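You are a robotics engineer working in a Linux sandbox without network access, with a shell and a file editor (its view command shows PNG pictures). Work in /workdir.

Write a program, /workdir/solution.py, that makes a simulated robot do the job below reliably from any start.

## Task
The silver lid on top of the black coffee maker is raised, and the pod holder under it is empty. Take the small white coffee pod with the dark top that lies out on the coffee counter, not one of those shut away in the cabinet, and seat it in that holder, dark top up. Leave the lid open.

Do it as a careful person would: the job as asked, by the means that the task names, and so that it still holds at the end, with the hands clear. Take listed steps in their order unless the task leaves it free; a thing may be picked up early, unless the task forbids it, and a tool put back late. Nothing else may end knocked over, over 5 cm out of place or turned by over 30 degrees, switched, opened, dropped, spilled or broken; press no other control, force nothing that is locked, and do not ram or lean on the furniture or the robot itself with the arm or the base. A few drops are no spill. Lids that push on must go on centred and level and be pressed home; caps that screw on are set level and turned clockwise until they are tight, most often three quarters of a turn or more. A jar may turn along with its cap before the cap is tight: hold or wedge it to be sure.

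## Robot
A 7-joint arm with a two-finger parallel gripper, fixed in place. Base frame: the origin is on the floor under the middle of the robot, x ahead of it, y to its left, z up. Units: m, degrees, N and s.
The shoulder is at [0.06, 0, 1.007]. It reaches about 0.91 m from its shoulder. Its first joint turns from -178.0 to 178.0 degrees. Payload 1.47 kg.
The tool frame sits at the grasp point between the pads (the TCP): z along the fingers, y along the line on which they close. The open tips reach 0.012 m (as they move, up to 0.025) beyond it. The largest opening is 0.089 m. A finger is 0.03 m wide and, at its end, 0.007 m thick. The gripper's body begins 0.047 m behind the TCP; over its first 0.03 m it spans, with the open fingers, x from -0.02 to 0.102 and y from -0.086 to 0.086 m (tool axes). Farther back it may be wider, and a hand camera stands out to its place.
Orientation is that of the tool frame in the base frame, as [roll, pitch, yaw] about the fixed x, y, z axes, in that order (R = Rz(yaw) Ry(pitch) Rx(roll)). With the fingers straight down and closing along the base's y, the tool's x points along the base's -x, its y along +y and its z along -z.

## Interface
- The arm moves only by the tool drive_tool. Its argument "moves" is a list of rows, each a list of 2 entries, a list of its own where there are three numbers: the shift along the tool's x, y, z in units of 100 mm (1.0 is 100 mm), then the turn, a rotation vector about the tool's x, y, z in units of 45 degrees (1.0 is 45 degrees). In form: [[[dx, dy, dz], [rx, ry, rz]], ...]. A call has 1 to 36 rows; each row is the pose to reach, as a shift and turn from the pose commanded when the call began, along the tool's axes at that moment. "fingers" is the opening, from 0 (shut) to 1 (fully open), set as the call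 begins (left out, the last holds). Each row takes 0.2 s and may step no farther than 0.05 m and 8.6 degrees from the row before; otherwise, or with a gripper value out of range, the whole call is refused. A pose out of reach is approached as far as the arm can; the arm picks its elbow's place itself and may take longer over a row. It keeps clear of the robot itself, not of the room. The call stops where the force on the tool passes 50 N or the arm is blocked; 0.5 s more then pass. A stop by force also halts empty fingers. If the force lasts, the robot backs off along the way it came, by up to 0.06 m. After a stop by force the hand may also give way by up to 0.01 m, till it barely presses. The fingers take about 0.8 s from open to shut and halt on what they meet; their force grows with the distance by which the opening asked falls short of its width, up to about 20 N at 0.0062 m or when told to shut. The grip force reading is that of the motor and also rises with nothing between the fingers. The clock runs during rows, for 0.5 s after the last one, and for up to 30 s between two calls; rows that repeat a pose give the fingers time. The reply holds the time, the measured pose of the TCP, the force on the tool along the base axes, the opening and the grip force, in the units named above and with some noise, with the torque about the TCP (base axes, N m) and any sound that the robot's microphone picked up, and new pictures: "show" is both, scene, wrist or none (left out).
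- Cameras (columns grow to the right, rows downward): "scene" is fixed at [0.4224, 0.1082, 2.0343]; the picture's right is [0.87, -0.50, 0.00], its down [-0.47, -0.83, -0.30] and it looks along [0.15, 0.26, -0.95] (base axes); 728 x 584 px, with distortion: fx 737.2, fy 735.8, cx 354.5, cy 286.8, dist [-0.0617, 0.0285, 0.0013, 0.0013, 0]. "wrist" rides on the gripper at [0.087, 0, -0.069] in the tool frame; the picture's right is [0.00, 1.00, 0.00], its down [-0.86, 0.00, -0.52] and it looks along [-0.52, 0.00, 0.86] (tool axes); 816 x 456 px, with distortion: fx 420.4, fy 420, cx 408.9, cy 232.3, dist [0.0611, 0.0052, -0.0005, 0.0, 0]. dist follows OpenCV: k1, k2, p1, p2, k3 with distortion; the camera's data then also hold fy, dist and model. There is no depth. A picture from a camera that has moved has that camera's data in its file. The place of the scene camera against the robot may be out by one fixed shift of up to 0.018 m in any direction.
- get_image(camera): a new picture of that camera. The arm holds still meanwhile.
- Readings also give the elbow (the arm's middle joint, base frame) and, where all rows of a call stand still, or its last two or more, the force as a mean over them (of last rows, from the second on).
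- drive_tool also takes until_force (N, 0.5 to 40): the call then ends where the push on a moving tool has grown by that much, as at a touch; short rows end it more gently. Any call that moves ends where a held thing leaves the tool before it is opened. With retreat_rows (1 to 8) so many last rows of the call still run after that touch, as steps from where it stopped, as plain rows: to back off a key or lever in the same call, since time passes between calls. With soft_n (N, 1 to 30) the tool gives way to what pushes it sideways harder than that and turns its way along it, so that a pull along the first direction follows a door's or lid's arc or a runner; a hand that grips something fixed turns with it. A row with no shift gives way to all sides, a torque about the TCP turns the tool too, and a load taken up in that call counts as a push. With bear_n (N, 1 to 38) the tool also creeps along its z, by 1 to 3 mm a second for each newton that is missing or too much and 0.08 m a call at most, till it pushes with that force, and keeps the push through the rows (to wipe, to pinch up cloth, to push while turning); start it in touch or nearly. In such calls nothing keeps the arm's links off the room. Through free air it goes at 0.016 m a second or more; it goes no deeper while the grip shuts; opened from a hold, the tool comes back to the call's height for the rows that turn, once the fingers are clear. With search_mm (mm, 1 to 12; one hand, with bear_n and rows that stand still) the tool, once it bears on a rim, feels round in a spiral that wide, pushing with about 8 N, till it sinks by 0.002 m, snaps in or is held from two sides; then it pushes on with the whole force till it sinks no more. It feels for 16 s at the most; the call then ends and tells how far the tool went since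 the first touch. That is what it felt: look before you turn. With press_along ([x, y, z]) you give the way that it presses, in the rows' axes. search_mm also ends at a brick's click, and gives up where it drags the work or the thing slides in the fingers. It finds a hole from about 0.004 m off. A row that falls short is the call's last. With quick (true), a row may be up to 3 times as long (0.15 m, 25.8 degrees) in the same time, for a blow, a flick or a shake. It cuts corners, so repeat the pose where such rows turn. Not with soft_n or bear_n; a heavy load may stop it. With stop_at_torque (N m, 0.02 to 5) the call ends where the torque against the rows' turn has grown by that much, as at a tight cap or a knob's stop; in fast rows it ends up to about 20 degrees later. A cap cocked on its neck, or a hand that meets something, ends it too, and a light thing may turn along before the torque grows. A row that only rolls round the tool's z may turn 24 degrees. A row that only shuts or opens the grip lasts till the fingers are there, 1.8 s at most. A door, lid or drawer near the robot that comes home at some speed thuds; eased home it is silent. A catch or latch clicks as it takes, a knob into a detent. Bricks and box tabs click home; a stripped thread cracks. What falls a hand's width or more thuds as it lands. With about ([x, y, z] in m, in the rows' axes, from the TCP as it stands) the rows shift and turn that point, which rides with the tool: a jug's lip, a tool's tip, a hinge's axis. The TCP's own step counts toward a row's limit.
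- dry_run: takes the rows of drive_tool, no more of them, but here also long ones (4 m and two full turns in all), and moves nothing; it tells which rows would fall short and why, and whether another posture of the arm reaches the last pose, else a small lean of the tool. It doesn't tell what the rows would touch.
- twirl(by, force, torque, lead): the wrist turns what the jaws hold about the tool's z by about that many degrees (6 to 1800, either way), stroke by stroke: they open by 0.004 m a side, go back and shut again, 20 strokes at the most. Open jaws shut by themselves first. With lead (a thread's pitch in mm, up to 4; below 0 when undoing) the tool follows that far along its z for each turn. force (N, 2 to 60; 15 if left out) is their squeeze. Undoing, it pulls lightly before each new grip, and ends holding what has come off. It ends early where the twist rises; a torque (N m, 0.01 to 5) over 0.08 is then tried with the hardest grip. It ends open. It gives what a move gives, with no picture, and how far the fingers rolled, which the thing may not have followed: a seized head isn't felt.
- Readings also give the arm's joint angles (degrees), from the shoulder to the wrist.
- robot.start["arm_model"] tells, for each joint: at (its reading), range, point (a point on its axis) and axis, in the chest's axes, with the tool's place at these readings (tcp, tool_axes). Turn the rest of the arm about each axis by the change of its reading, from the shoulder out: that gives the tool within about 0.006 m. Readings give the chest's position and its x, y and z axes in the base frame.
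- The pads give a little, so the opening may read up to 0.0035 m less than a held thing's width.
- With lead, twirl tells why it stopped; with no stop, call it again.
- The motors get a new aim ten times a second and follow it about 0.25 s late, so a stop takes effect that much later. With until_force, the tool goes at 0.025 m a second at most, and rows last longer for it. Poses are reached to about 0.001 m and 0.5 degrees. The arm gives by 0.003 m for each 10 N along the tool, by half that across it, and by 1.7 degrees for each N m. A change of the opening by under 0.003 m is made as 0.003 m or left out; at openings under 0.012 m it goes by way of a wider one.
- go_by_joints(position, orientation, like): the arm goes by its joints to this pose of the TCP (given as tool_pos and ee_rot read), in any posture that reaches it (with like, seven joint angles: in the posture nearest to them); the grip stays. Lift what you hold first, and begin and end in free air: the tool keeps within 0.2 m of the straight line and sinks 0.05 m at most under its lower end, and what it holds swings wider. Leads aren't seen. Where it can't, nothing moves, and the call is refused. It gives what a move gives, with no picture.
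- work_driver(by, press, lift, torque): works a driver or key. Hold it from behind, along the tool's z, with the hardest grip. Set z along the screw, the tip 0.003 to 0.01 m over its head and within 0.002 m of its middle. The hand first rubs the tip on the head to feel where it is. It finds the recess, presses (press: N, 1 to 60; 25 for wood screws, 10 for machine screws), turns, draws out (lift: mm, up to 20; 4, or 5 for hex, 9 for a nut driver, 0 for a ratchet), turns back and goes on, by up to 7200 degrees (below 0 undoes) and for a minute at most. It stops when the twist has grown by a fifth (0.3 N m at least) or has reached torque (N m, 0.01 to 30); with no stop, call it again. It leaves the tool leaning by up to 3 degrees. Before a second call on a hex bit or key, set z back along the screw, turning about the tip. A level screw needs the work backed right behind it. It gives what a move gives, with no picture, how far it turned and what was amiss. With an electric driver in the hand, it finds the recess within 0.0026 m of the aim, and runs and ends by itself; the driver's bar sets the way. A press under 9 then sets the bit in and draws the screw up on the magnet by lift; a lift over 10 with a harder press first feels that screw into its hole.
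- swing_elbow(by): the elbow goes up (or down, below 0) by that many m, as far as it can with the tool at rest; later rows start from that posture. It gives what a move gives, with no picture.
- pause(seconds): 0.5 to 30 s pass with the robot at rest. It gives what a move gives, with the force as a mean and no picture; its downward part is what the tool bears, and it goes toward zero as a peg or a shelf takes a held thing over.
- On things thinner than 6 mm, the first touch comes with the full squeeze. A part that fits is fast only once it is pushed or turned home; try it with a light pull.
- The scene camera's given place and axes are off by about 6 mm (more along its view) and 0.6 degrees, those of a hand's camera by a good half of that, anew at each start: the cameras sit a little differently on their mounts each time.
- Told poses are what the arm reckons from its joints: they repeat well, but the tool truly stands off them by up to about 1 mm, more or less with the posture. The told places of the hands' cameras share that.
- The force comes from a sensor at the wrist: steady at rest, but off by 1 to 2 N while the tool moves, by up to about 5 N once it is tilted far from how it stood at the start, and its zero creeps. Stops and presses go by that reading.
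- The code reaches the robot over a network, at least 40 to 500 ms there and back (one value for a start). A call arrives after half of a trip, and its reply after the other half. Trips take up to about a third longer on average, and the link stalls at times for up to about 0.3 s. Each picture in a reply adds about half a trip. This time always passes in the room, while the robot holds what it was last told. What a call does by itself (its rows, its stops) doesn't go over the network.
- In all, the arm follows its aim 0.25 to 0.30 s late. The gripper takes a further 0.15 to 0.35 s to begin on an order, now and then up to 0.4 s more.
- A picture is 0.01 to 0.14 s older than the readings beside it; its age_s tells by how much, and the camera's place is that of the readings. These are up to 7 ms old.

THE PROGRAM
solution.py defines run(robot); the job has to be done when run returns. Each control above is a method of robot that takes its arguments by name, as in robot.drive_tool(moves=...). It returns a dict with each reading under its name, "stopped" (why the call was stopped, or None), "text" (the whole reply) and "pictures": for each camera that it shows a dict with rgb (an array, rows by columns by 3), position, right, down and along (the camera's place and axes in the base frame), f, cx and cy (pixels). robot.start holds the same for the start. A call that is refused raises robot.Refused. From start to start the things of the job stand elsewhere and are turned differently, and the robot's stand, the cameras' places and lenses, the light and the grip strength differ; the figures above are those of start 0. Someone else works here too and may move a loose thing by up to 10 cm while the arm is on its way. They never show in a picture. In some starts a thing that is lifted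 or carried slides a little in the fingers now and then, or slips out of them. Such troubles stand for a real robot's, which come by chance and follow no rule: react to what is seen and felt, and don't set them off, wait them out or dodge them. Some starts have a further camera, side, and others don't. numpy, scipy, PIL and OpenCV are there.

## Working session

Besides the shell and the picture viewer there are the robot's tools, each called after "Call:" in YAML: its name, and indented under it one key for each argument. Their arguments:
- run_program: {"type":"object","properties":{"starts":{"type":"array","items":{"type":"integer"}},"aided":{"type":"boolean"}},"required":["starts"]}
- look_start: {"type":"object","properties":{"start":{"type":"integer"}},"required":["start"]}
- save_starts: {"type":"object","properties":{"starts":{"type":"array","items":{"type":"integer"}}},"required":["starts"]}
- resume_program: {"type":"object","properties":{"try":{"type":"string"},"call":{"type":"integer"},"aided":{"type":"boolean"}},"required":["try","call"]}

Start 0 reads:
time_s: 0.0
tool_pos: [0.3266, -0.0173, 1.2288]
ee_rot: [179.9, -0.1, 180.0]
contact_force: [0.0, 0.0, 0.0]
ft_torque: [0.0, 0.0, 0.0]
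finger_gap: 0.0888
grasp_force: 0.0
joint angles: [-80.2, -46.4, 32.1, 98.1, 26.6, 120.8, 137.4]
elbow: [0.0571, 0.1831, 1.241]
chest position: [-0.0001, -0.0001, 1.007]
chest axes: [[1.0, 0.0, 0.0], [0.0, 1.0, 0.0], [0.0, 0.0, 1.0]]
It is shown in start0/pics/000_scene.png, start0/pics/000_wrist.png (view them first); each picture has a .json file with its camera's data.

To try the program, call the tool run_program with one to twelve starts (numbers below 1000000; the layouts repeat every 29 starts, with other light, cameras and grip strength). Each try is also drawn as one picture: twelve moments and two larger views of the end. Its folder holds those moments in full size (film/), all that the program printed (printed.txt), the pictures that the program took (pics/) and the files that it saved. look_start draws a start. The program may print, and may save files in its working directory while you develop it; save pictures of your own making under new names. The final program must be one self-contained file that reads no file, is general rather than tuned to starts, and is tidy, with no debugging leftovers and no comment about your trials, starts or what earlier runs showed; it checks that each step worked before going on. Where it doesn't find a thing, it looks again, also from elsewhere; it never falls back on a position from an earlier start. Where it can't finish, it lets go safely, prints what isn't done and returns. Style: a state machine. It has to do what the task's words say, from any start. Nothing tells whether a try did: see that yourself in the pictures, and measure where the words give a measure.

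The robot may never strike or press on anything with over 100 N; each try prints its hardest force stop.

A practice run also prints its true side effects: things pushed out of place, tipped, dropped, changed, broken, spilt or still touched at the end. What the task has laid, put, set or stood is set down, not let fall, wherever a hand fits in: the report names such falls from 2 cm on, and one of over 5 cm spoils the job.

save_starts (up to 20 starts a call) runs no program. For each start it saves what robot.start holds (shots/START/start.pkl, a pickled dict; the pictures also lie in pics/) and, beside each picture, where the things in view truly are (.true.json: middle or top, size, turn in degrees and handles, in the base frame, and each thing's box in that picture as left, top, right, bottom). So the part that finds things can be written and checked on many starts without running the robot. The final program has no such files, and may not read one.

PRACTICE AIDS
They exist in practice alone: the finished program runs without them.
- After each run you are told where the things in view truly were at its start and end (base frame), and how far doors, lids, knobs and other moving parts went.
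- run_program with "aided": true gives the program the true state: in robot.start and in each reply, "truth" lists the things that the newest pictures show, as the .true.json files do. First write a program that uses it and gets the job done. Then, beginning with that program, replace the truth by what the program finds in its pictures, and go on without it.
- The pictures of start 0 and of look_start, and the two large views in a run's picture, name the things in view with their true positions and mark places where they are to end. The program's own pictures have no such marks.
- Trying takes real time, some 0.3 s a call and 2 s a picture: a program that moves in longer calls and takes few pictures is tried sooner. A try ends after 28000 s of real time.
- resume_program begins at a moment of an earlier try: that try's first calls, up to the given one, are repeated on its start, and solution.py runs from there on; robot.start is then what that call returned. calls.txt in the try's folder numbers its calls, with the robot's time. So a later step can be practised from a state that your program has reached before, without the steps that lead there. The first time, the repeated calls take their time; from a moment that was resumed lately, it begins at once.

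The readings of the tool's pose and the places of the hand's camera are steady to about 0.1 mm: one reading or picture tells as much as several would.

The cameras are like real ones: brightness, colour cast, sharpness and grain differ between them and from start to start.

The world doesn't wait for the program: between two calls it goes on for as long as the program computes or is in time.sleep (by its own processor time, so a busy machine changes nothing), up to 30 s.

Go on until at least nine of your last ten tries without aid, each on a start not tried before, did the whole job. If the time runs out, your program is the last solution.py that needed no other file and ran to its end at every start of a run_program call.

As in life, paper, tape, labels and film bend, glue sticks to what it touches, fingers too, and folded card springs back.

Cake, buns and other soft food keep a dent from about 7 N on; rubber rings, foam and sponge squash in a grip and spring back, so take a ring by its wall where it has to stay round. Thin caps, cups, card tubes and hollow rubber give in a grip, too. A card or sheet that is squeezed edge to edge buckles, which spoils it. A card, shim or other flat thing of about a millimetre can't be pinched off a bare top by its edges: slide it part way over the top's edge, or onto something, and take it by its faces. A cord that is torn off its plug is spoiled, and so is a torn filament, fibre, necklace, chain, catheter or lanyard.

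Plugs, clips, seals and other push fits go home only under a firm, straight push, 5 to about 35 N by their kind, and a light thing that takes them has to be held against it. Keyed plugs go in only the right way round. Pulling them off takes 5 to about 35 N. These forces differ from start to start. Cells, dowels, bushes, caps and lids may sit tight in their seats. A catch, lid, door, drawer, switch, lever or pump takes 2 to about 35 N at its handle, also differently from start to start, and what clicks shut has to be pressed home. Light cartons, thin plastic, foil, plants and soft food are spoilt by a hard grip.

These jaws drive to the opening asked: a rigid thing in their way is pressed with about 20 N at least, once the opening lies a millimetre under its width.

```bash
cd /workdir; ls -laR . | head -50; cat start0/pics/*.json; nproc; python3 -c "import cv2, scipy, numpy; print(cv2.__version__, scipy.__version__, numpy.__version__)"
```

```text
.:
total 16
drwxr-xr-x  4 agent agent 4096 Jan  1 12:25 .
drwxr-xr-x 22 root  root  4096 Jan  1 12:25 ..
drwxr-xr-x  2 agent agent 4096 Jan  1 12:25 pics
drwxr-xr-x  3 agent agent 4096 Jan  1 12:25 start0

./pics:
total 8
drwxr-xr-x 2 agent agent 4096 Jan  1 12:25 .
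drwxr-xr-x 4 agent agent 4096 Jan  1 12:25 ..

./start0:
total 12
drwxr-xr-x 3 agent agent 4096 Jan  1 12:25 .
drwxr-xr-x 4 agent agent 4096 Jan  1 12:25 ..
drwxr-xr-x 2 agent agent 4096 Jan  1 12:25 pics

./start0/pics:
total 1112
drwxr-xr-x 2 agent agent   4096 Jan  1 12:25 .
drwxr-xr-x 3 agent agent   4096 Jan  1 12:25 ..
-rw-r--r-- 1 agent agent    276 Jan  1  1970 000_scene.json
-rw-r--r-- 1 agent agent 637027 Jan  1  1970 000_scene.png
-rw-r--r-- 1 agent agent    269 Jan  1  1970 000_wrist.json
-rw-r--r-- 1 agent agent 479414 Jan  1  1970 000_wrist.png
{"position": [0.4224, 0.1082, 2.0343], "right": [0.8685, -0.4957, 0.0], "down": [-0.4729, -0.8285, -0.3001], "along": [0.1487, 0.2606, -0.9539], "f": 737.2, "cx": 354.5, "cy": 286.8, "fy": 735.8, "dist": [-0.0617, 0.0285, 0.0013, 0.0013, 0], "model": "radial", "age_s": 0.031}{"position": [0.2405, -0.0172, 1.298], "right": [-0.0031, 1.0, 0.0032], "down": [0.8559, 0.001, 0.5171], "along": [0.5171, 0.0043, -0.8559], "f": 420.4, "cx": 408.9, "cy": 232.3, "fy": 420.0, "dist": [0.0611, 0.0052, -0.0005, 0.0, 0], "model": "radial", "age_s": 0.045}2
4.12.0 1.16.1 2.3.5
```

View /workdir/start0/pics/000_scene.png

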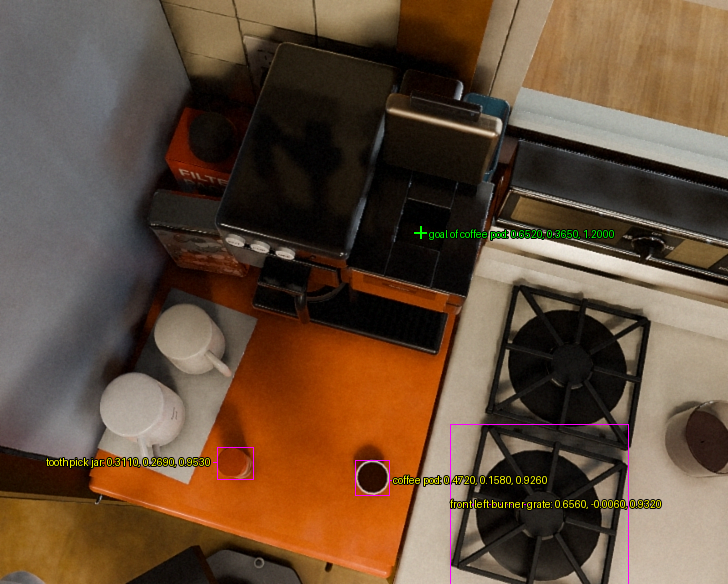

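View /workdir/start0/pics/000_wrist.png

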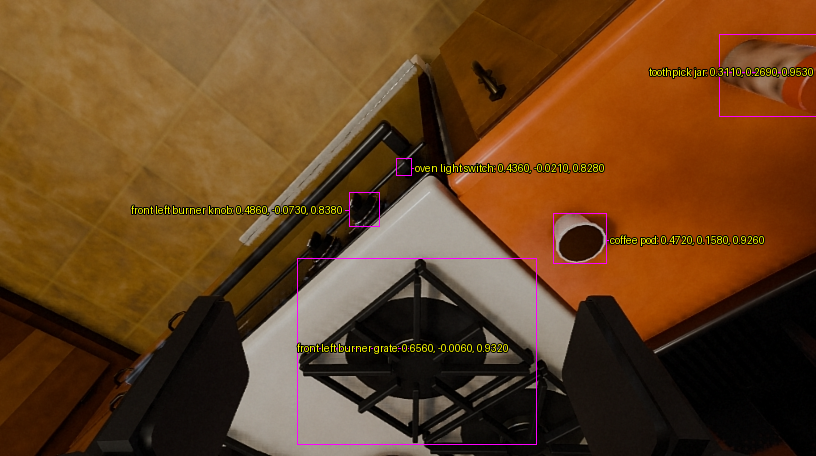

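Call:
save_starts:
  starts: [0,1,2,3,4,5,6,7,8,9,10,11,12,13,14,15,16,17,18,19]

```text
shots/0: start.pkl, pics/000_scene.true.json, pics/000_wrist.true.json
shots/1: start.pkl, pics/000_scene.true.json, pics/000_wrist.true.json, pics/000_side.true.json
shots/2: start.pkl, pics/000_scene.true.json, pics/000_wrist.true.json, pics/000_side.true.json
shots/3: start.pkl, pics/000_scene.true.json, pics/000_wrist.true.json, pics/000_side.true.json
shots/4: start.pkl, pics/000_scene.true.json, pics/000_wrist.true.json, pics/000_side.true.json
shots/5: start.pkl, pics/000_scene.true.json, pics/000_wrist.true.json, pics/000_side.true.json
shots/6: start.pkl, pics/000_scene.true.json, pics/000_wrist.true.json, pics/000_side.true.json
shots/7: start.pkl, pics/000_scene.true.json, pics/000_wrist.true.json, pics/000_side.true.json
shots/8: start.pkl, pics/000_scene.true.json, pics/000_wrist.true.json
shots/9: start.pkl, pics/000_scene.true.json, pics/000_wrist.true.json, pics/000_side.true.json
shots/10: start.pkl, pics/000_scene.true.json, pics/000_wrist.true.json, pics/000_side.true.json
shots/11: start.pkl, pics/000_scene.true.json, pics/000_wrist.true.json, pics/000_side.true.json
shots/12: start.pkl, pics/000_scene.true.json, pics/000_wrist.true.json, pics/000_side.true.json
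shots/13: start.pkl, pics/000_scene.true.json, pics/000_wrist.true.json, pics/000_side.true.json
shots/14: start.pkl, pics/000_scene.true.json, pics/000_wrist.true.json, pics/000_side.true.json
shots/15: start.pkl, pics/000_scene.true.json, pics/000_wrist.true.json, pics/000_side.true.json
shots/16: start.pkl, pics/000_scene.true.json, pics/000_wrist.true.json, pics/000_side.true.json
shots/17: start.pkl, pics/000_scene.true.json, pics/000_wrist.true.json, pics/000_side.true.json
shots/18: start.pkl, pics/000_scene.true.json, pics/000_wrist.true.json, pics/000_side.true.json
shots/19: start.pkl, pics/000_scene.true.json, pics/000_wrist.true.json, pics/000_side.true.json
```

Call:
save_starts:
  starts: [20,21,22,23,24,25,26,27,28,29,30,31,32,33,34,35,36,37,38,39]

```text
shots/20: start.pkl, pics/000_scene.true.json, pics/000_wrist.true.json
shots/21: start.pkl, pics/000_scene.true.json, pics/000_wrist.true.json, pics/000_side.true.json
shots/22: start.pkl, pics/000_scene.true.json, pics/000_wrist.true.json, pics/000_side.true.json
shots/23: start.pkl, pics/000_scene.true.json, pics/000_wrist.true.json, pics/000_side.true.json
shots/24: start.pkl, pics/000_scene.true.json, pics/000_wrist.true.json, pics/000_side.true.json
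shots/25: start.pkl, pics/000_scene.true.json, pics/000_wrist.true.json, pics/000_side.true.json
shots/26: start.pkl, pics/000_scene.true.json, pics/000_wrist.true.json, pics/000_side.true.json
shots/27: start.pkl, pics/000_scene.true.json, pics/000_wrist.true.json, pics/000_side.true.json
shots/28: start.pkl, pics/000_scene.true.json, pics/000_wrist.true.json, pics/000_side.true.json
shots/29: start.pkl, pics/000_scene.true.json, pics/000_wrist.true.json, pics/000_side.true.json
shots/30: start.pkl, pics/000_scene.true.json, pics/000_wrist.true.json, pics/000_side.true.json
shots/31: start.pkl, pics/000_scene.true.json, pics/000_wrist.true.json, pics/000_side.true.json
shots/32: start.pkl, pics/000_scene.true.json, pics/000_wrist.true.json, pics/000_side.true.json
shots/33: start.pkl, pics/000_scene.true.json, pics/000_wrist.true.json, pics/000_side.true.json
shots/34: start.pkl, pics/000_scene.true.json, pics/000_wrist.true.json, pics/000_side.true.json
shots/35: start.pkl, pics/000_scene.true.json, pics/000_wrist.true.json, pics/000_side.true.json
shots/36: start.pkl, pics/000_scene.true.json, pics/000_wrist.true.json
shots/37: start.pkl, pics/000_scene.true.json, pics/000_wrist.true.json, pics/000_side.true.json
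shots/38: start.pkl, pics/000_scene.true.json, pics/000_wrist.true.json, pics/000_side.true.json
shots/39: start.pkl, pics/000_scene.true.json, pics/000_wrist.true.json, pics/000_side.true.json
```

```bash
cd /workdir; ls -R shots/1; cat shots/1/pics/*.json; python3 -c "
import pickle
d=pickle.load(open('shots/1/start.pkl','rb'))
for k,v in d.items():
    if k=='pictures':
        for c,p in v.items(): print(c,{a:(b if a!='rgb' else b.shape) for a,b in p.items()})
    else: print(k,repr(v))
"
```

```text
shots/1:
pics
start.pkl

shots/1/pics:
000_scene.json
000_scene.png
000_scene.true.json
000_side.json
000_side.png
000_side.true.json
000_wrist.json
000_wrist.png
000_wrist.true.json
{"position": [0.7194, 0.2981, 1.9486], "right": [0.339, 0.9408, 0.0], "down": [0.728, -0.2623, -0.6334], "along": [-0.5959, 0.2147, -0.7739], "f": 600.4, "cx": 354.5, "cy": 286.8, "fy": 599.3, "dist": [-0.0617, 0.0285, 0.0013, 0.0013, 0], "model": "radial", "age_s": 0.035}{"time_s": 0.0, "things": [{"name": "coffee pod", "centre": [0.17, 0.562, 0.926], "size": [0.048, 0.048, 0.033], "yaw": -39.0, "tilt": 0, "foot_top_z": [0.91, 0.943], "box": [372, 373, 397, 399]}, {"name": "pod holder", "top": [0.253, 0.819, 1.2], "size": [0.052, 0.052], "yaw": 0.0}]}{"position": [-0.2676, 0.2099, 1.9497], "right": [0.4093, -0.9124, 0.0], "down": [-0.6668, -0.2992, -0.6825], "along": [0.6227, 0.2794, -0.7309], "f": 621.7, "cx": 324.0, "cy": 324.0, "age_s": 0.037}{"time_s": 0.0, "things": [{"name": "coffee pod", "centre": [0.17, 0.562, 0.926], "size": [0.048, 0.048, 0.033], "yaw": -39.0, "tilt": 0, "foot_top_z": [0.91, 0.943], "box": [234, 487, 262, 516]}, {"name": "pod holder", "top": [0.253, 0.819, 1.2], "size": [0.052, 0.052], "yaw": 0.0}]}{"position": [0.2305, 0.0723, 1.2988], "right": [-0.0012, 1.0, -0.0021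], "down": [0.8559, 0.0021, 0.5172], "along": [0.5172, -0.0012, -0.8559], "f": 420.4, "cx": 408.9, "cy": 232.3, "fy": 420.0, "dist": [0.0611, 0.0052, -0.0005, 0.0, 0], "model": "radial", "age_s": 0.028}{"time_s": 0.0, "things": [{"name": "coffee pod", "centre": [0.17, 0.562, 0.926], "size": [0.048, 0.048, 0.033], "yaw": -39.0, "tilt": 0, "foot_top_z": [0.91, 0.943]}, {"name": "pod holder", "top": [0.253, 0.819, 1.2], "size": [0.052, 0.052], "yaw": 0.0}]}stopped None
text 'time_s: 0.0\ntool_pos: [0.3169, 0.0727, 1.2299]\nee_rot: [-179.9, 0.0, -179.9]\ncontact_force: [0.0, 0.0, 0.0]\nft_torque: [0.0, 0.0, 0.0]\nfinger_gap: 0.0887\ngrasp_force: 0.0\njoint angles: [52.7, -33.9, -19.3, 100.0, -11.6, 112.1, -148.0]\nelbow: [0.0002, -0.108, 1.2779]\nchest position: [0.0001, -0.0001, 1.0069]\nchest axes: [[1.0, 0.0, 0.0], [0.0, 1.0, 0.0], [0.0, 0.0, 1.0]]'
time_s 0.0
tool_pos [0.3169, 0.0727, 1.2299]
ee_rot [-179.9, 0.0, -179.9]
contact_force [0.0, 0.0, 0.0]
ft_torque [0.0, 0.0, 0.0]
finger_gap 0.0887
grasp_force 0.0
joint angles [52.7, -33.9, -19.3, 100.0, -11.6, 112.1, -148.0]
elbow [0.0002, -0.108, 1.2779]
chest position [0.0001, -0.0001, 1.0069]
chest axes [[1.0, 0.0, 0.0], [0.0, 1.0, 0.0], [0.0, 0.0, 1.0]]
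scene {'position': array([0.7194, 0.2981, 1.9486]), 'right': array([0.339 , 0.9408, 0.    ]), 'down': array([ 0.728 , -0.2623, -0.6334]), 'along': array([-0.5959,  0.2147, -0.7739]), 'f': 600.4, 'cx': 354.5, 'cy': 286.8, 'fy': 599.3, 'dist': array([-0.0617,  0.0285,  0.0013,  0.0013,  0.    ]), 'model': 'radial', 'age_s': 0.035, 'rgb': (584, 728, 3)}
wrist {'position': array([0.2305, 0.0723, 1.2988]), 'right': array([-0.0012,  1.    , -0.0021]), 'down': array([0.8559, 0.0021, 0.5172]), 'along': array([ 0.5172, -0.0012, -0.8559]), 'f': 420.4, 'cx': 408.9, 'cy': 232.3, 'fy': 420.0, 'dist': array([ 0.0611,  0.0052, -0.0005,  0.    ,  0.    ]), 'model': 'radial', 'age_s': 0.028, 'rgb': (456, 816, 3)}
side {'position': array([-0.2676,  0.2099,  1.9497]), 'right': array([ 0.4093, -0.9124,  0.    ]), 'down': array([-0.6668, -0.2992, -0.6825]), 'along': array([ 0.6227,  0.2794, -0.7309]), 'f': 621.7, 'cx': 324.0, 'cy': 324.0, 'age_s': 0.037, 'rgb': (648, 648, 3)}
arm_model {'at': [52.7, -33.94, -19.31, 99.96, -11.56, 112.08, -147.97], 'range': [[-175.0, 175.0], [-116.0, 118.0], [-175.0, 175.0], [-3.0, 181.0], [-175.0, 175.0], [-95.0, 178.0], [-175.0, 175.0]], 'point': [[0.06, 0.0, 0.0], [0.06, 0.0, 0.0], [-0.0391, -0.1301, 0.2431], [-0.0004, -0.108, 0.2707], [0.2525, 0.0326, 0.4698], [0.2525, 0.0326, 0.4698], [0.3169, 0.0729, 0.3727]], 'axis': [[0.0, 0.0, 1.0], [-0.7955, 0.606, 0.0], [-0.3384, -0.4442, 0.8296], [-0.5844, 0.7901, 0.1847], [0.7849, 0.4928, 0.3755], [-0.5314, 0.8472, -0.0011], [0.0003, -0.0011, -1.0]], 'slides': [False, False, False, False, False, False, False], 'tcp': [0.3169, 0.0727, 0.2229], 'tool_axes': [[-1.0, -0.0011, -0.0003], [-0.0011, 1.0, -0.0011], [0.0003, -0.0011, -1.0]]}
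```

```bash
cd /workdir; python3 -c "
import pickle,json,glob,numpy as np
for s in range(40):
    d=pickle.load(open(f'shots/{s}/start.pkl','rb'))
    T={}
    for f in glob.glob(f'shots/{s}/pics/*.true.json'):
        for t in json.load(open(f))['things']: T[t['name']]=t
    p=T.get('coffee pod'); h=T.get('pod holder')
    sc=d['pictures']['scene']
    print(s,d['tool_pos'],p['centre'],p['size'],p['tilt'],h['top'],h['yaw'],h['size'],'cam',sc['position'],sc['f'],'side' in d['pictures'],[k for k in T if k not in('coffee pod','pod holder')])
"
python3 -c "
import cv2,numpy as np
for g in range(5):
    ims=[]
    for s in range(g*6,g*6+6):
        im=cv2.imread(f'/workdir/shots/{s}/pics/000_scene.png'); cv2.putText(im,str(s),(10,30),0,1,(0,255,0),2); ims.append(im)
    cv2.imwrite(f'/workdir/pics/m{g}.png',np.vstack([np.hstack(ims[:3]),np.hstack(ims[3:])]))
"
```

```text
0 [0.3266, -0.0173, 1.2288] [0.472, 0.158, 0.926] [0.048, 0.048, 0.033] 0 [0.652, 0.365, 1.2] -45.0 [0.052, 0.052] cam [0.4224 0.1082 2.0343] 737.2 False ['toothpick jar', 'oven light switch', 'front left burner knob', 'front left burner grate']
1 [0.3169, 0.0727, 1.2299] [0.17, 0.562, 0.926] [0.048, 0.048, 0.033] 0 [0.253, 0.819, 1.2] 0.0 [0.052, 0.052] cam [0.7194 0.2981 1.9486] 600.4 True []
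2 [0.3268, -0.0053, 1.2293] [0.474, 0.257, 0.926] [0.048, 0.048, 0.033] 0 [0.723, 0.365, 1.2] -45.0 [0.052, 0.052] cam [ 0.7226 -0.2601  1.8517] 737.2 True ['toothpick jar', 'oven light switch']
3 [0.3266, -0.0085, 1.2294] [0.427, 0.163, 0.926] [0.048, 0.048, 0.033] 0 [0.687, 0.4, 1.2] -45.0 [0.052, 0.052] cam [ 1.0903 -0.0595  1.716 ] 737.2 True ['toothpick jar', 'oven light switch', 'front left burner knob']
4 [0.3133, 0.0849, 1.2297] [0.161, 0.627, 0.926] [0.048, 0.048, 0.033] 0 [0.203, 0.819, 1.2] 0.0 [0.052, 0.052] cam [0.8933 0.7742 1.7049] 597.7 True []
5 [0.3268, -0.0186, 1.2296] [0.495, 0.173, 0.926] [0.048, 0.048, 0.033] 0 [0.758, 0.4, 1.2] -45.0 [0.052, 0.052] cam [ 1.1816 -0.0735  1.6661] 719.0 True ['toothpick jar']
6 [0.3242, 0.0374, 1.2292] [0.291, 0.265, 0.927] [0.048, 0.048, 0.033] 0 [0.652, 0.436, 1.2] -45.0 [0.052, 0.052] cam [-0.2138  0.3417  1.821 ] 566.6 True ['toothpick jar', 'oven light switch', 'front left burner knob', 'front left burner grate']
7 [0.3264, -0.004, 1.2293] [0.511, 0.215, 0.926] [0.048, 0.048, 0.033] 0 [0.723, 0.436, 1.2] -45.0 [0.052, 0.052] cam [ 0.7687 -0.2498  1.8512] 712.5 True ['oven light switch', 'toothpick jar']
8 [0.3026, 0.111, 1.2294] [0.053, 0.638, 0.926] [0.048, 0.048, 0.033] 0 [0.153, 0.819, 1.2] 0.0 [0.052, 0.052] cam [-0.0234  0.4686  2.0908] 658.5 False []Traceback (most recent call last):
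  File "<string>", line 10, in <module>
    print(s,d['tool_pos'],p['centre'],p['size'],p['tilt'],h['top'],h['yaw'],h['size'],'cam',sc['position'],sc['f'],'side' in d['pictures'],[k for k in T if k not in('coffee pod','pod holder')])
                                                          ~^^^^^^^
TypeError: 'NoneType' object is not subscriptable
```

View /workdir/pics/m0.png

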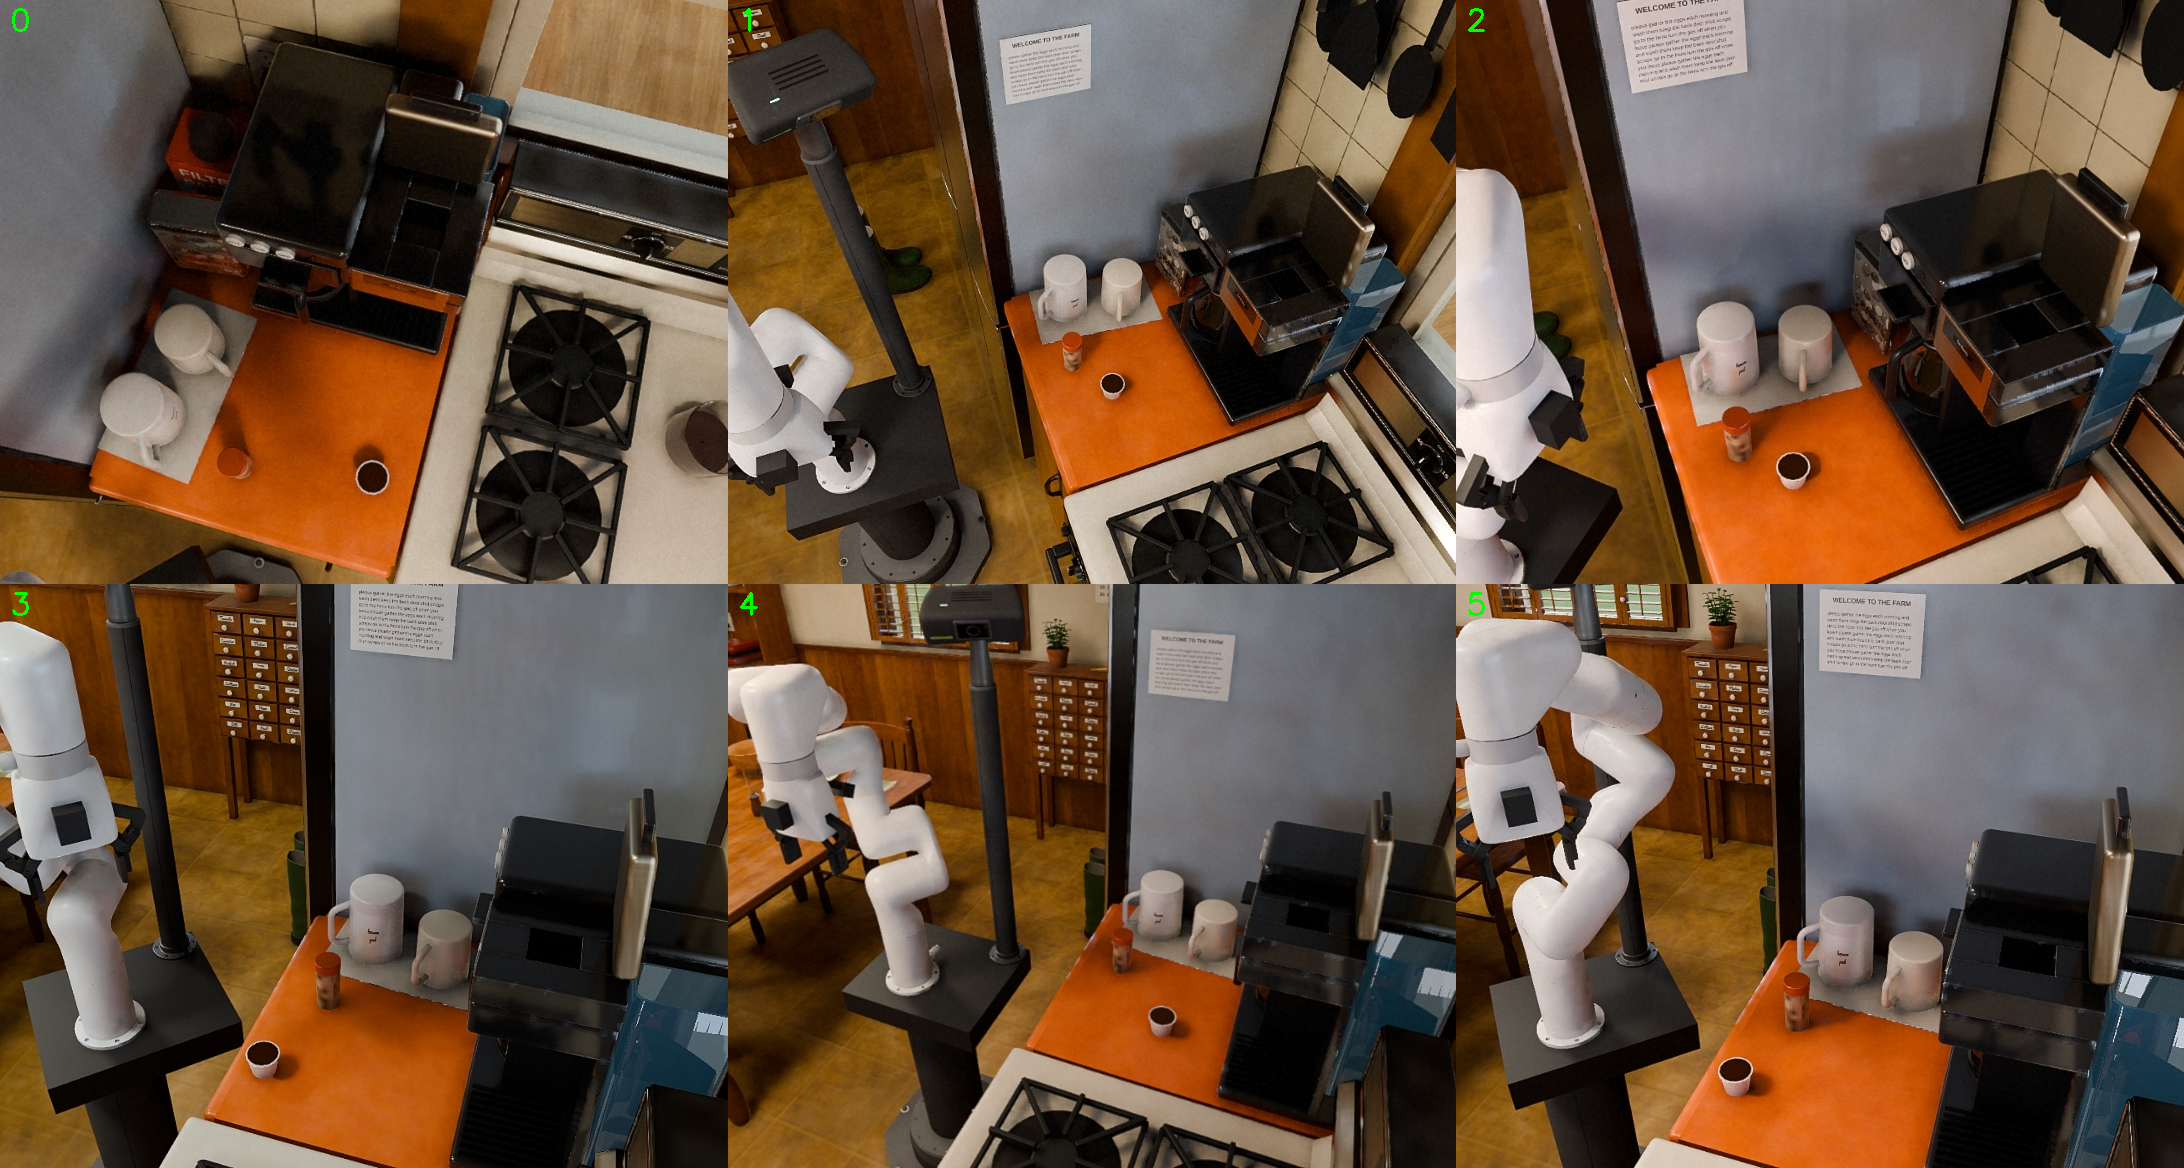

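```bash
cd /workdir; python3 -c "
import pickle,json,glob,numpy as np
for s in range(40):
    d=pickle.load(open(f'shots/{s}/start.pkl','rb'))
    T={};V={}
    for f in glob.glob(f'shots/{s}/pics/*.true.json'):
        for t in json.load(open(f))['things']: 
            T[t['name']]=t
            if t['name']=='coffee pod' and 'box' in t: V.setdefault('pod',[]).append(f.split('_')[1][:4])
            if t['name']=='pod holder': V.setdefault('h',[]).append(f.split('_')[1][:4])
    p=T.get('coffee pod',{}); h=T.get('pod holder',{})
    sc=d['pictures']['scene']
    print(s,d['tool_pos'][:2],p.get('centre'),p.get('tilt'),h.get('top'),h.get('yaw'),'cam',sc['position'].round(2),V, d['joint_angles'] if 'joint_angles' in d else d['joint angles'])
"

```

```text
0 [0.3266, -0.0173] [0.472, 0.158, 0.926] 0 [0.652, 0.365, 1.2] -45.0 cam [0.42 0.11 2.03] {'pod': ['wris', 'scen'], 'h': ['wris', 'scen']} [-80.2, -46.4, 32.1, 98.1, 26.6, 120.8, 137.4]
1 [0.3169, 0.0727] [0.17, 0.562, 0.926] 0 [0.253, 0.819, 1.2] 0.0 cam [0.72 0.3  1.95] {'h': ['wris', 'side', 'scen'], 'pod': ['side', 'scen']} [52.7, -33.9, -19.3, 100.0, -11.6, 112.1, -148.0]
2 [0.3268, -0.0053] [0.474, 0.257, 0.926] 0 [0.723, 0.365, 1.2] -45.0 cam [ 0.72 -0.26  1.85] {'pod': ['wris', 'side', 'scen'], 'h': ['wris', 'side', 'scen']} [-79.9, -47.3, 32.3, 97.7, 27.4, 121.7, 138.5]
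3 [0.3266, -0.0085] [0.427, 0.163, 0.926] 0 [0.687, 0.4, 1.2] -45.0 cam [ 1.09 -0.06  1.72] {'pod': ['wris', 'side', 'scen'], 'h': ['wris', 'side', 'scen']} [58.8, -40.3, -28.6, 99.1, -20.1, 116.1, -152.9]
4 [0.3133, 0.0849] [0.161, 0.627, 0.926] 0 [0.203, 0.819, 1.2] 0.0 cam [0.89 0.77 1.7 ] {'h': ['wris', 'side', 'scen'], 'pod': ['side', 'scen']} [54.6, -33.8, -18.9, 100.0, -11.3, 111.9, -145.5]
5 [0.3268, -0.0186] [0.495, 0.173, 0.926] 0 [0.758, 0.4, 1.2] -45.0 cam [ 1.18 -0.07  1.67] {'pod': ['wris', 'side', 'scen'], 'h': ['wris', 'side', 'scen']} [-80.3, -46.2, 32.0, 98.0, 26.6, 120.7, 137.2]
6 [0.3242, 0.0374] [0.291, 0.265, 0.927] 0 [0.652, 0.436, 1.2] -45.0 cam [-0.21  0.34  1.82] {'pod': ['wris', 'side', 'scen'], 'h': ['wris', 'side', 'scen']} [49.3, -34.9, -21.3, 100.0, -13.0, 112.5, -153.5]
7 [0.3264, -0.004] [0.511, 0.215, 0.926] 0 [0.723, 0.436, 1.2] -45.0 cam [ 0.77 -0.25  1.85] {'pod': ['wris', 'side', 'scen'], 'h': ['wris', 'side', 'scen']} [-88.1, -51.3, 32.7, 97.0, 30.9, 125.2, 132.7]
8 [0.3026, 0.111] [0.053, 0.638, 0.926] 0 [0.153, 0.819, 1.2] 0.0 cam [-0.02  0.47  2.09] {'h': ['wris', 'scen'], 'pod': ['scen']} [58.6, -33.5, -17.9, 100.1, -10.6, 111.7, -140.4]
9 [0.3251, -0.0315] [0.489, 0.141, 0.926] 0 None None cam [ 1.12 -0.05  1.69] {'pod': ['wris', 'side', 'scen']} [58.6, -42.0, -29.9, 98.8, -22.0, 117.3, -155.1]
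10 [0.3271, -0.0011] [0.574, 0.264, 0.926] 0 [0.723, 0.436, 1.2] -45.0 cam [ 0.74 -0.29  1.84] {'pod': ['wris', 'side', 'scen'], 'h': ['wris', 'side', 'scen']} [-79.7, -47.7, 32.3, 97.7, 27.8, 121.9, 138.9]
11 [0.3275, 0.0079] [0.449, 0.265, 0.926] 0 [0.687, 0.4, 1.2] -45.0 cam [ 0.68 -0.17  1.9 ] {'pod': ['wris', 'side', 'scen'], 'h': ['wris', 'side', 'scen']} [-87.1, -52.0, 32.7, 96.8, 31.7, 125.8, 134.4]
12 [0.3271, -0.0126] [0.556, 0.186, 0.926] 0 [0.723, 0.436, 1.2] -45.0 cam [ 0.78 -0.18  1.91] {'pod': ['wris', 'side', 'scen'], 'h': ['wris', 'side', 'scen']} [-88.8, -50.7, 32.7, 97.1, 30.5, 124.6, 131.8]
13 [0.3275, 0.0054] [0.417, 0.245, 0.926] 0 [0.652, 0.365, 1.2] -45.0 cam [ 0.6  -0.41  2.18] {'pod': ['wris', 'side', 'scen'], 'h': ['wris', 'side', 'scen']} [59.1, -39.3, -27.7, 99.1, -19.1, 115.4, -151.6]
14 [0.3264, -0.0205] [0.555, 0.206, 0.926] 0 [0.723, 0.365, 1.2] -45.0 cam [ 1.16 -0.05  1.68] {'pod': ['wris', 'side', 'scen'], 'h': ['wris', 'side', 'scen']} [-80.2, -46.1, 31.9, 98.1, 26.3, 120.6, 137.0]
15 [0.3277, -0.0031] [0.501, 0.212, 0.926] 0 [0.723, 0.436, 1.2] -45.0 cam [1.19 0.03 1.67] {'pod': ['wris', 'side', 'scen'], 'h': ['wris', 'side', 'scen']} [-88.1, -51.1, 32.7, 96.9, 31.2, 125.3, 132.9]
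16 [0.3264, 0.0186] [0.433, 0.317, 0.926] 0 [0.687, 0.4, 1.2] -45.0 cam [ 0.74 -0.35  2.18] {'pod': ['wris', 'side', 'scen'], 'h': ['wris', 'side', 'scen']} [43.8, -34.6, -20.7, 100.0, -12.5, 112.4, -158.3]
17 [0.4301, 0.0521] [0.413, 0.366, 0.926] 0 [0.617, 0.4, 1.2] -45.0 cam [1.06 0.06 1.7 ] {'pod': ['wris', 'side', 'scen'], 'h': ['wris', 'side', 'scen']} [75.7, -21.4, -47.8, 84.6, -16.7, 109.4, -155.8]
18 [0.3262, 0.0015] [0.597, 0.296, 0.926] 0 None None cam [ 0.73 -0.55  2.08] {'pod': ['wris', 'side', 'scen']} [58.8, -39.6, -27.9, 99.2, -19.3, 115.6, -151.9]
19 [0.3094, 0.0954] [0.561, 0.124, 0.926] 0 [0.723, 0.365, 1.2] -45.0 cam [ 0.69 -0.48  2.16] {'pod': ['wris', 'side', 'scen'], 'h': ['wris', 'side', 'scen']} [63.1, -35.1, -21.8, 99.9, -13.3, 112.7, -140.2]
20 [0.3265, -0.0113] [0.421, 0.163, 0.926] 0 [0.652, 0.365, 1.2] -45.0 cam [0.33 0.25 2.04] {'pod': ['wris', 'scen'], 'h': ['wris', 'scen']} [-88.8, -50.9, 32.7, 97.0, 30.5, 124.8, 132.1]
21 [0.3271, -0.0026] [0.535, 0.267, 0.926] 0 [0.652, 0.365, 1.2] -45.0 cam [ 0.66 -0.33  1.79] {'pod': ['wris', 'side', 'scen'], 'h': ['wris', 'side', 'scen']} [-88.0, -51.4, 32.7, 97.0, 31.0, 125.2, 133.0]
22 [0.3265, 0.0145] [0.523, 0.349, 0.926] 0 None None cam [ 0.67 -0.58  2.01] {'pod': ['wris', 'side', 'scen']} [43.8, -34.8, -21.0, 100.0, -12.8, 112.5, -158.8]
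23 [0.3272, -0.0063] [0.422, 0.21, 0.927] 1 [0.758, 0.4, 1.2] -45.0 cam [1.18 0.05 1.7 ] {'pod': ['wris', 'side', 'scen'], 'h': ['wris', 'side', 'scen']} [58.8, -40.0, -28.4, 99.1, -20.0, 116.0, -152.8]
24 [0.3269, -0.0076] [0.482, 0.269, 0.926] 0 [0.687, 0.33, 1.2] -45.0 cam [ 1.08 -0.01  1.72] {'pod': ['wris', 'side', 'scen'], 'h': ['wris', 'side', 'scen']} [52.2, -38.2, -26.4, 99.5, -17.5, 114.5, -156.5]
25 [0.3092, 0.0965] [0.099, 0.654, 0.926] 0 [0.203, 0.819, 1.2] 0.0 cam [-0.12  0.28  2.04] {'h': ['wris', 'side', 'scen'], 'pod': ['side', 'scen']} [56.3, -33.6, -18.5, 100.1, -10.9, 111.8, -143.4]
26 [0.3096, 0.0945] [0.535, 0.111, 0.926] 0 [0.723, 0.365, 1.2] -45.0 cam [ 0.73 -0.53  2.13] {'pod': ['wris', 'side', 'scen'], 'h': ['wris', 'side', 'scen']} [62.1, -35.0, -21.3, 100.0, -13.1, 112.5, -140.6]
27 [0.3268, -0.0203] [0.528, 0.165, 0.926] 0 [0.652, 0.365, 1.2] -45.0 cam [ 0.72 -0.22  1.88] {'pod': ['wris', 'side', 'scen'], 'h': ['wris', 'side', 'scen']} [-89.3, -50.1, 32.8, 97.2, 30.1, 124.2, 130.9]
28 [0.3273, -0.0004] [0.598, 0.3, 0.926] 0 [0.687, 0.4, 1.2] -45.0 cam [1.2  0.1  1.62] {'pod': ['wris', 'side', 'scen'], 'h': ['wris', 'side', 'scen']} [-87.8, -51.5, 32.7, 96.9, 31.2, 125.4, 133.2]
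29 [0.3269, -0.0167] [0.472, 0.158, 0.926] 0 [0.652, 0.365, 1.2] -45.0 cam [1.11 0.01 1.68] {'pod': ['wris', 'side', 'scen'], 'h': ['wris', 'side', 'scen']} [58.8, -40.8, -29.1, 98.9, -20.8, 116.4, -153.7]
30 [0.3173, 0.0715] [0.17, 0.562, 0.926] 0 [0.253, 0.819, 1.2] 0.0 cam [0.8  0.9  1.74] {'h': ['wris', 'side', 'scen'], 'pod': ['side', 'scen']} [56.3, -34.8, -21.1, 99.9, -12.8, 112.4, -146.2]
31 [0.3269, -0.0061] [0.474, 0.257, 0.926] 0 [0.723, 0.365, 1.2] -45.0 cam [1.14 0.   1.69] {'pod': ['wris', 'side', 'scen'], 'h': ['wris', 'side', 'scen']} [58.7, -40.1, -28.4, 99.1, -19.9, 116.0, -152.7]
32 [0.3267, -0.0087] [0.427, 0.163, 0.926] 0 [0.687, 0.4, 1.2] -45.0 cam [ 0.69 -0.22  1.91] {'pod': ['wris', 'side', 'scen'], 'h': ['wris', 'side', 'scen']} [58.7, -40.3, -28.6, 99.1, -20.1, 116.1, -152.9]
33 [0.313, 0.0849] [0.161, 0.627, 0.926] 0 [0.203, 0.819, 1.2] 0.0 cam [-0.25  0.22  1.95] {'h': ['wris', 'side', 'scen'], 'pod': ['side', 'scen']} [57.0, -34.3, -20.1, 100.0, -12.0, 112.2, -144.4]
34 [0.3265, -0.0182] [0.495, 0.173, 0.926] 0 [0.758, 0.4, 1.2] -45.0 cam [ 0.83 -0.41  2.19] {'pod': ['wris', 'side', 'scen'], 'h': ['wris', 'side', 'scen']} [-80.2, -46.3, 32.0, 98.1, 26.5, 120.8, 137.3]
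35 [0.4301, 0.0519] [0.291, 0.265, 0.927] 0 [0.652, 0.436, 1.2] -45.0 cam [-0.21  0.32  1.79] {'h': ['wris', 'side', 'scen'], 'pod': ['side', 'scen']} [75.7, -21.4, -47.9, 84.6, -16.7, 109.4, -155.8]
36 [0.3269, -0.0039] [0.511, 0.215, 0.926] 0 [0.723, 0.436, 1.2] -45.0 cam [0.38 0.15 2.05] {'pod': ['wris', 'scen'], 'h': ['wris', 'scen']} [-79.8, -47.5, 32.3, 97.8, 27.5, 121.7, 138.7]
37 [0.3027, 0.1113] [0.053, 0.638, 0.926] 0 None None cam [-0.66 -0.1   1.94] {'pod': ['side', 'scen']} [58.6, -33.5, -17.9, 100.2, -10.5, 111.7, -140.5]
38 [0.3249, -0.032] [0.489, 0.141, 0.926] 0 [0.687, 0.33, 1.2] -45.0 cam [ 1.1  -0.04  1.72] {'pod': ['wris', 'side', 'scen'], 'h': ['wris', 'side', 'scen']} [58.6, -41.9, -29.9, 98.8, -22.0, 117.4, -155.0]
39 [0.3269, -0.0015] [0.574, 0.264, 0.926] 0 [0.723, 0.436, 1.2] -45.0 cam [0.34 0.49 2.01] {'pod': ['wris', 'side', 'scen'], 'h': ['wris', 'side', 'scen']} [-87.9, -51.5, 32.7, 96.9, 31.2, 125.3, 133.2]
```

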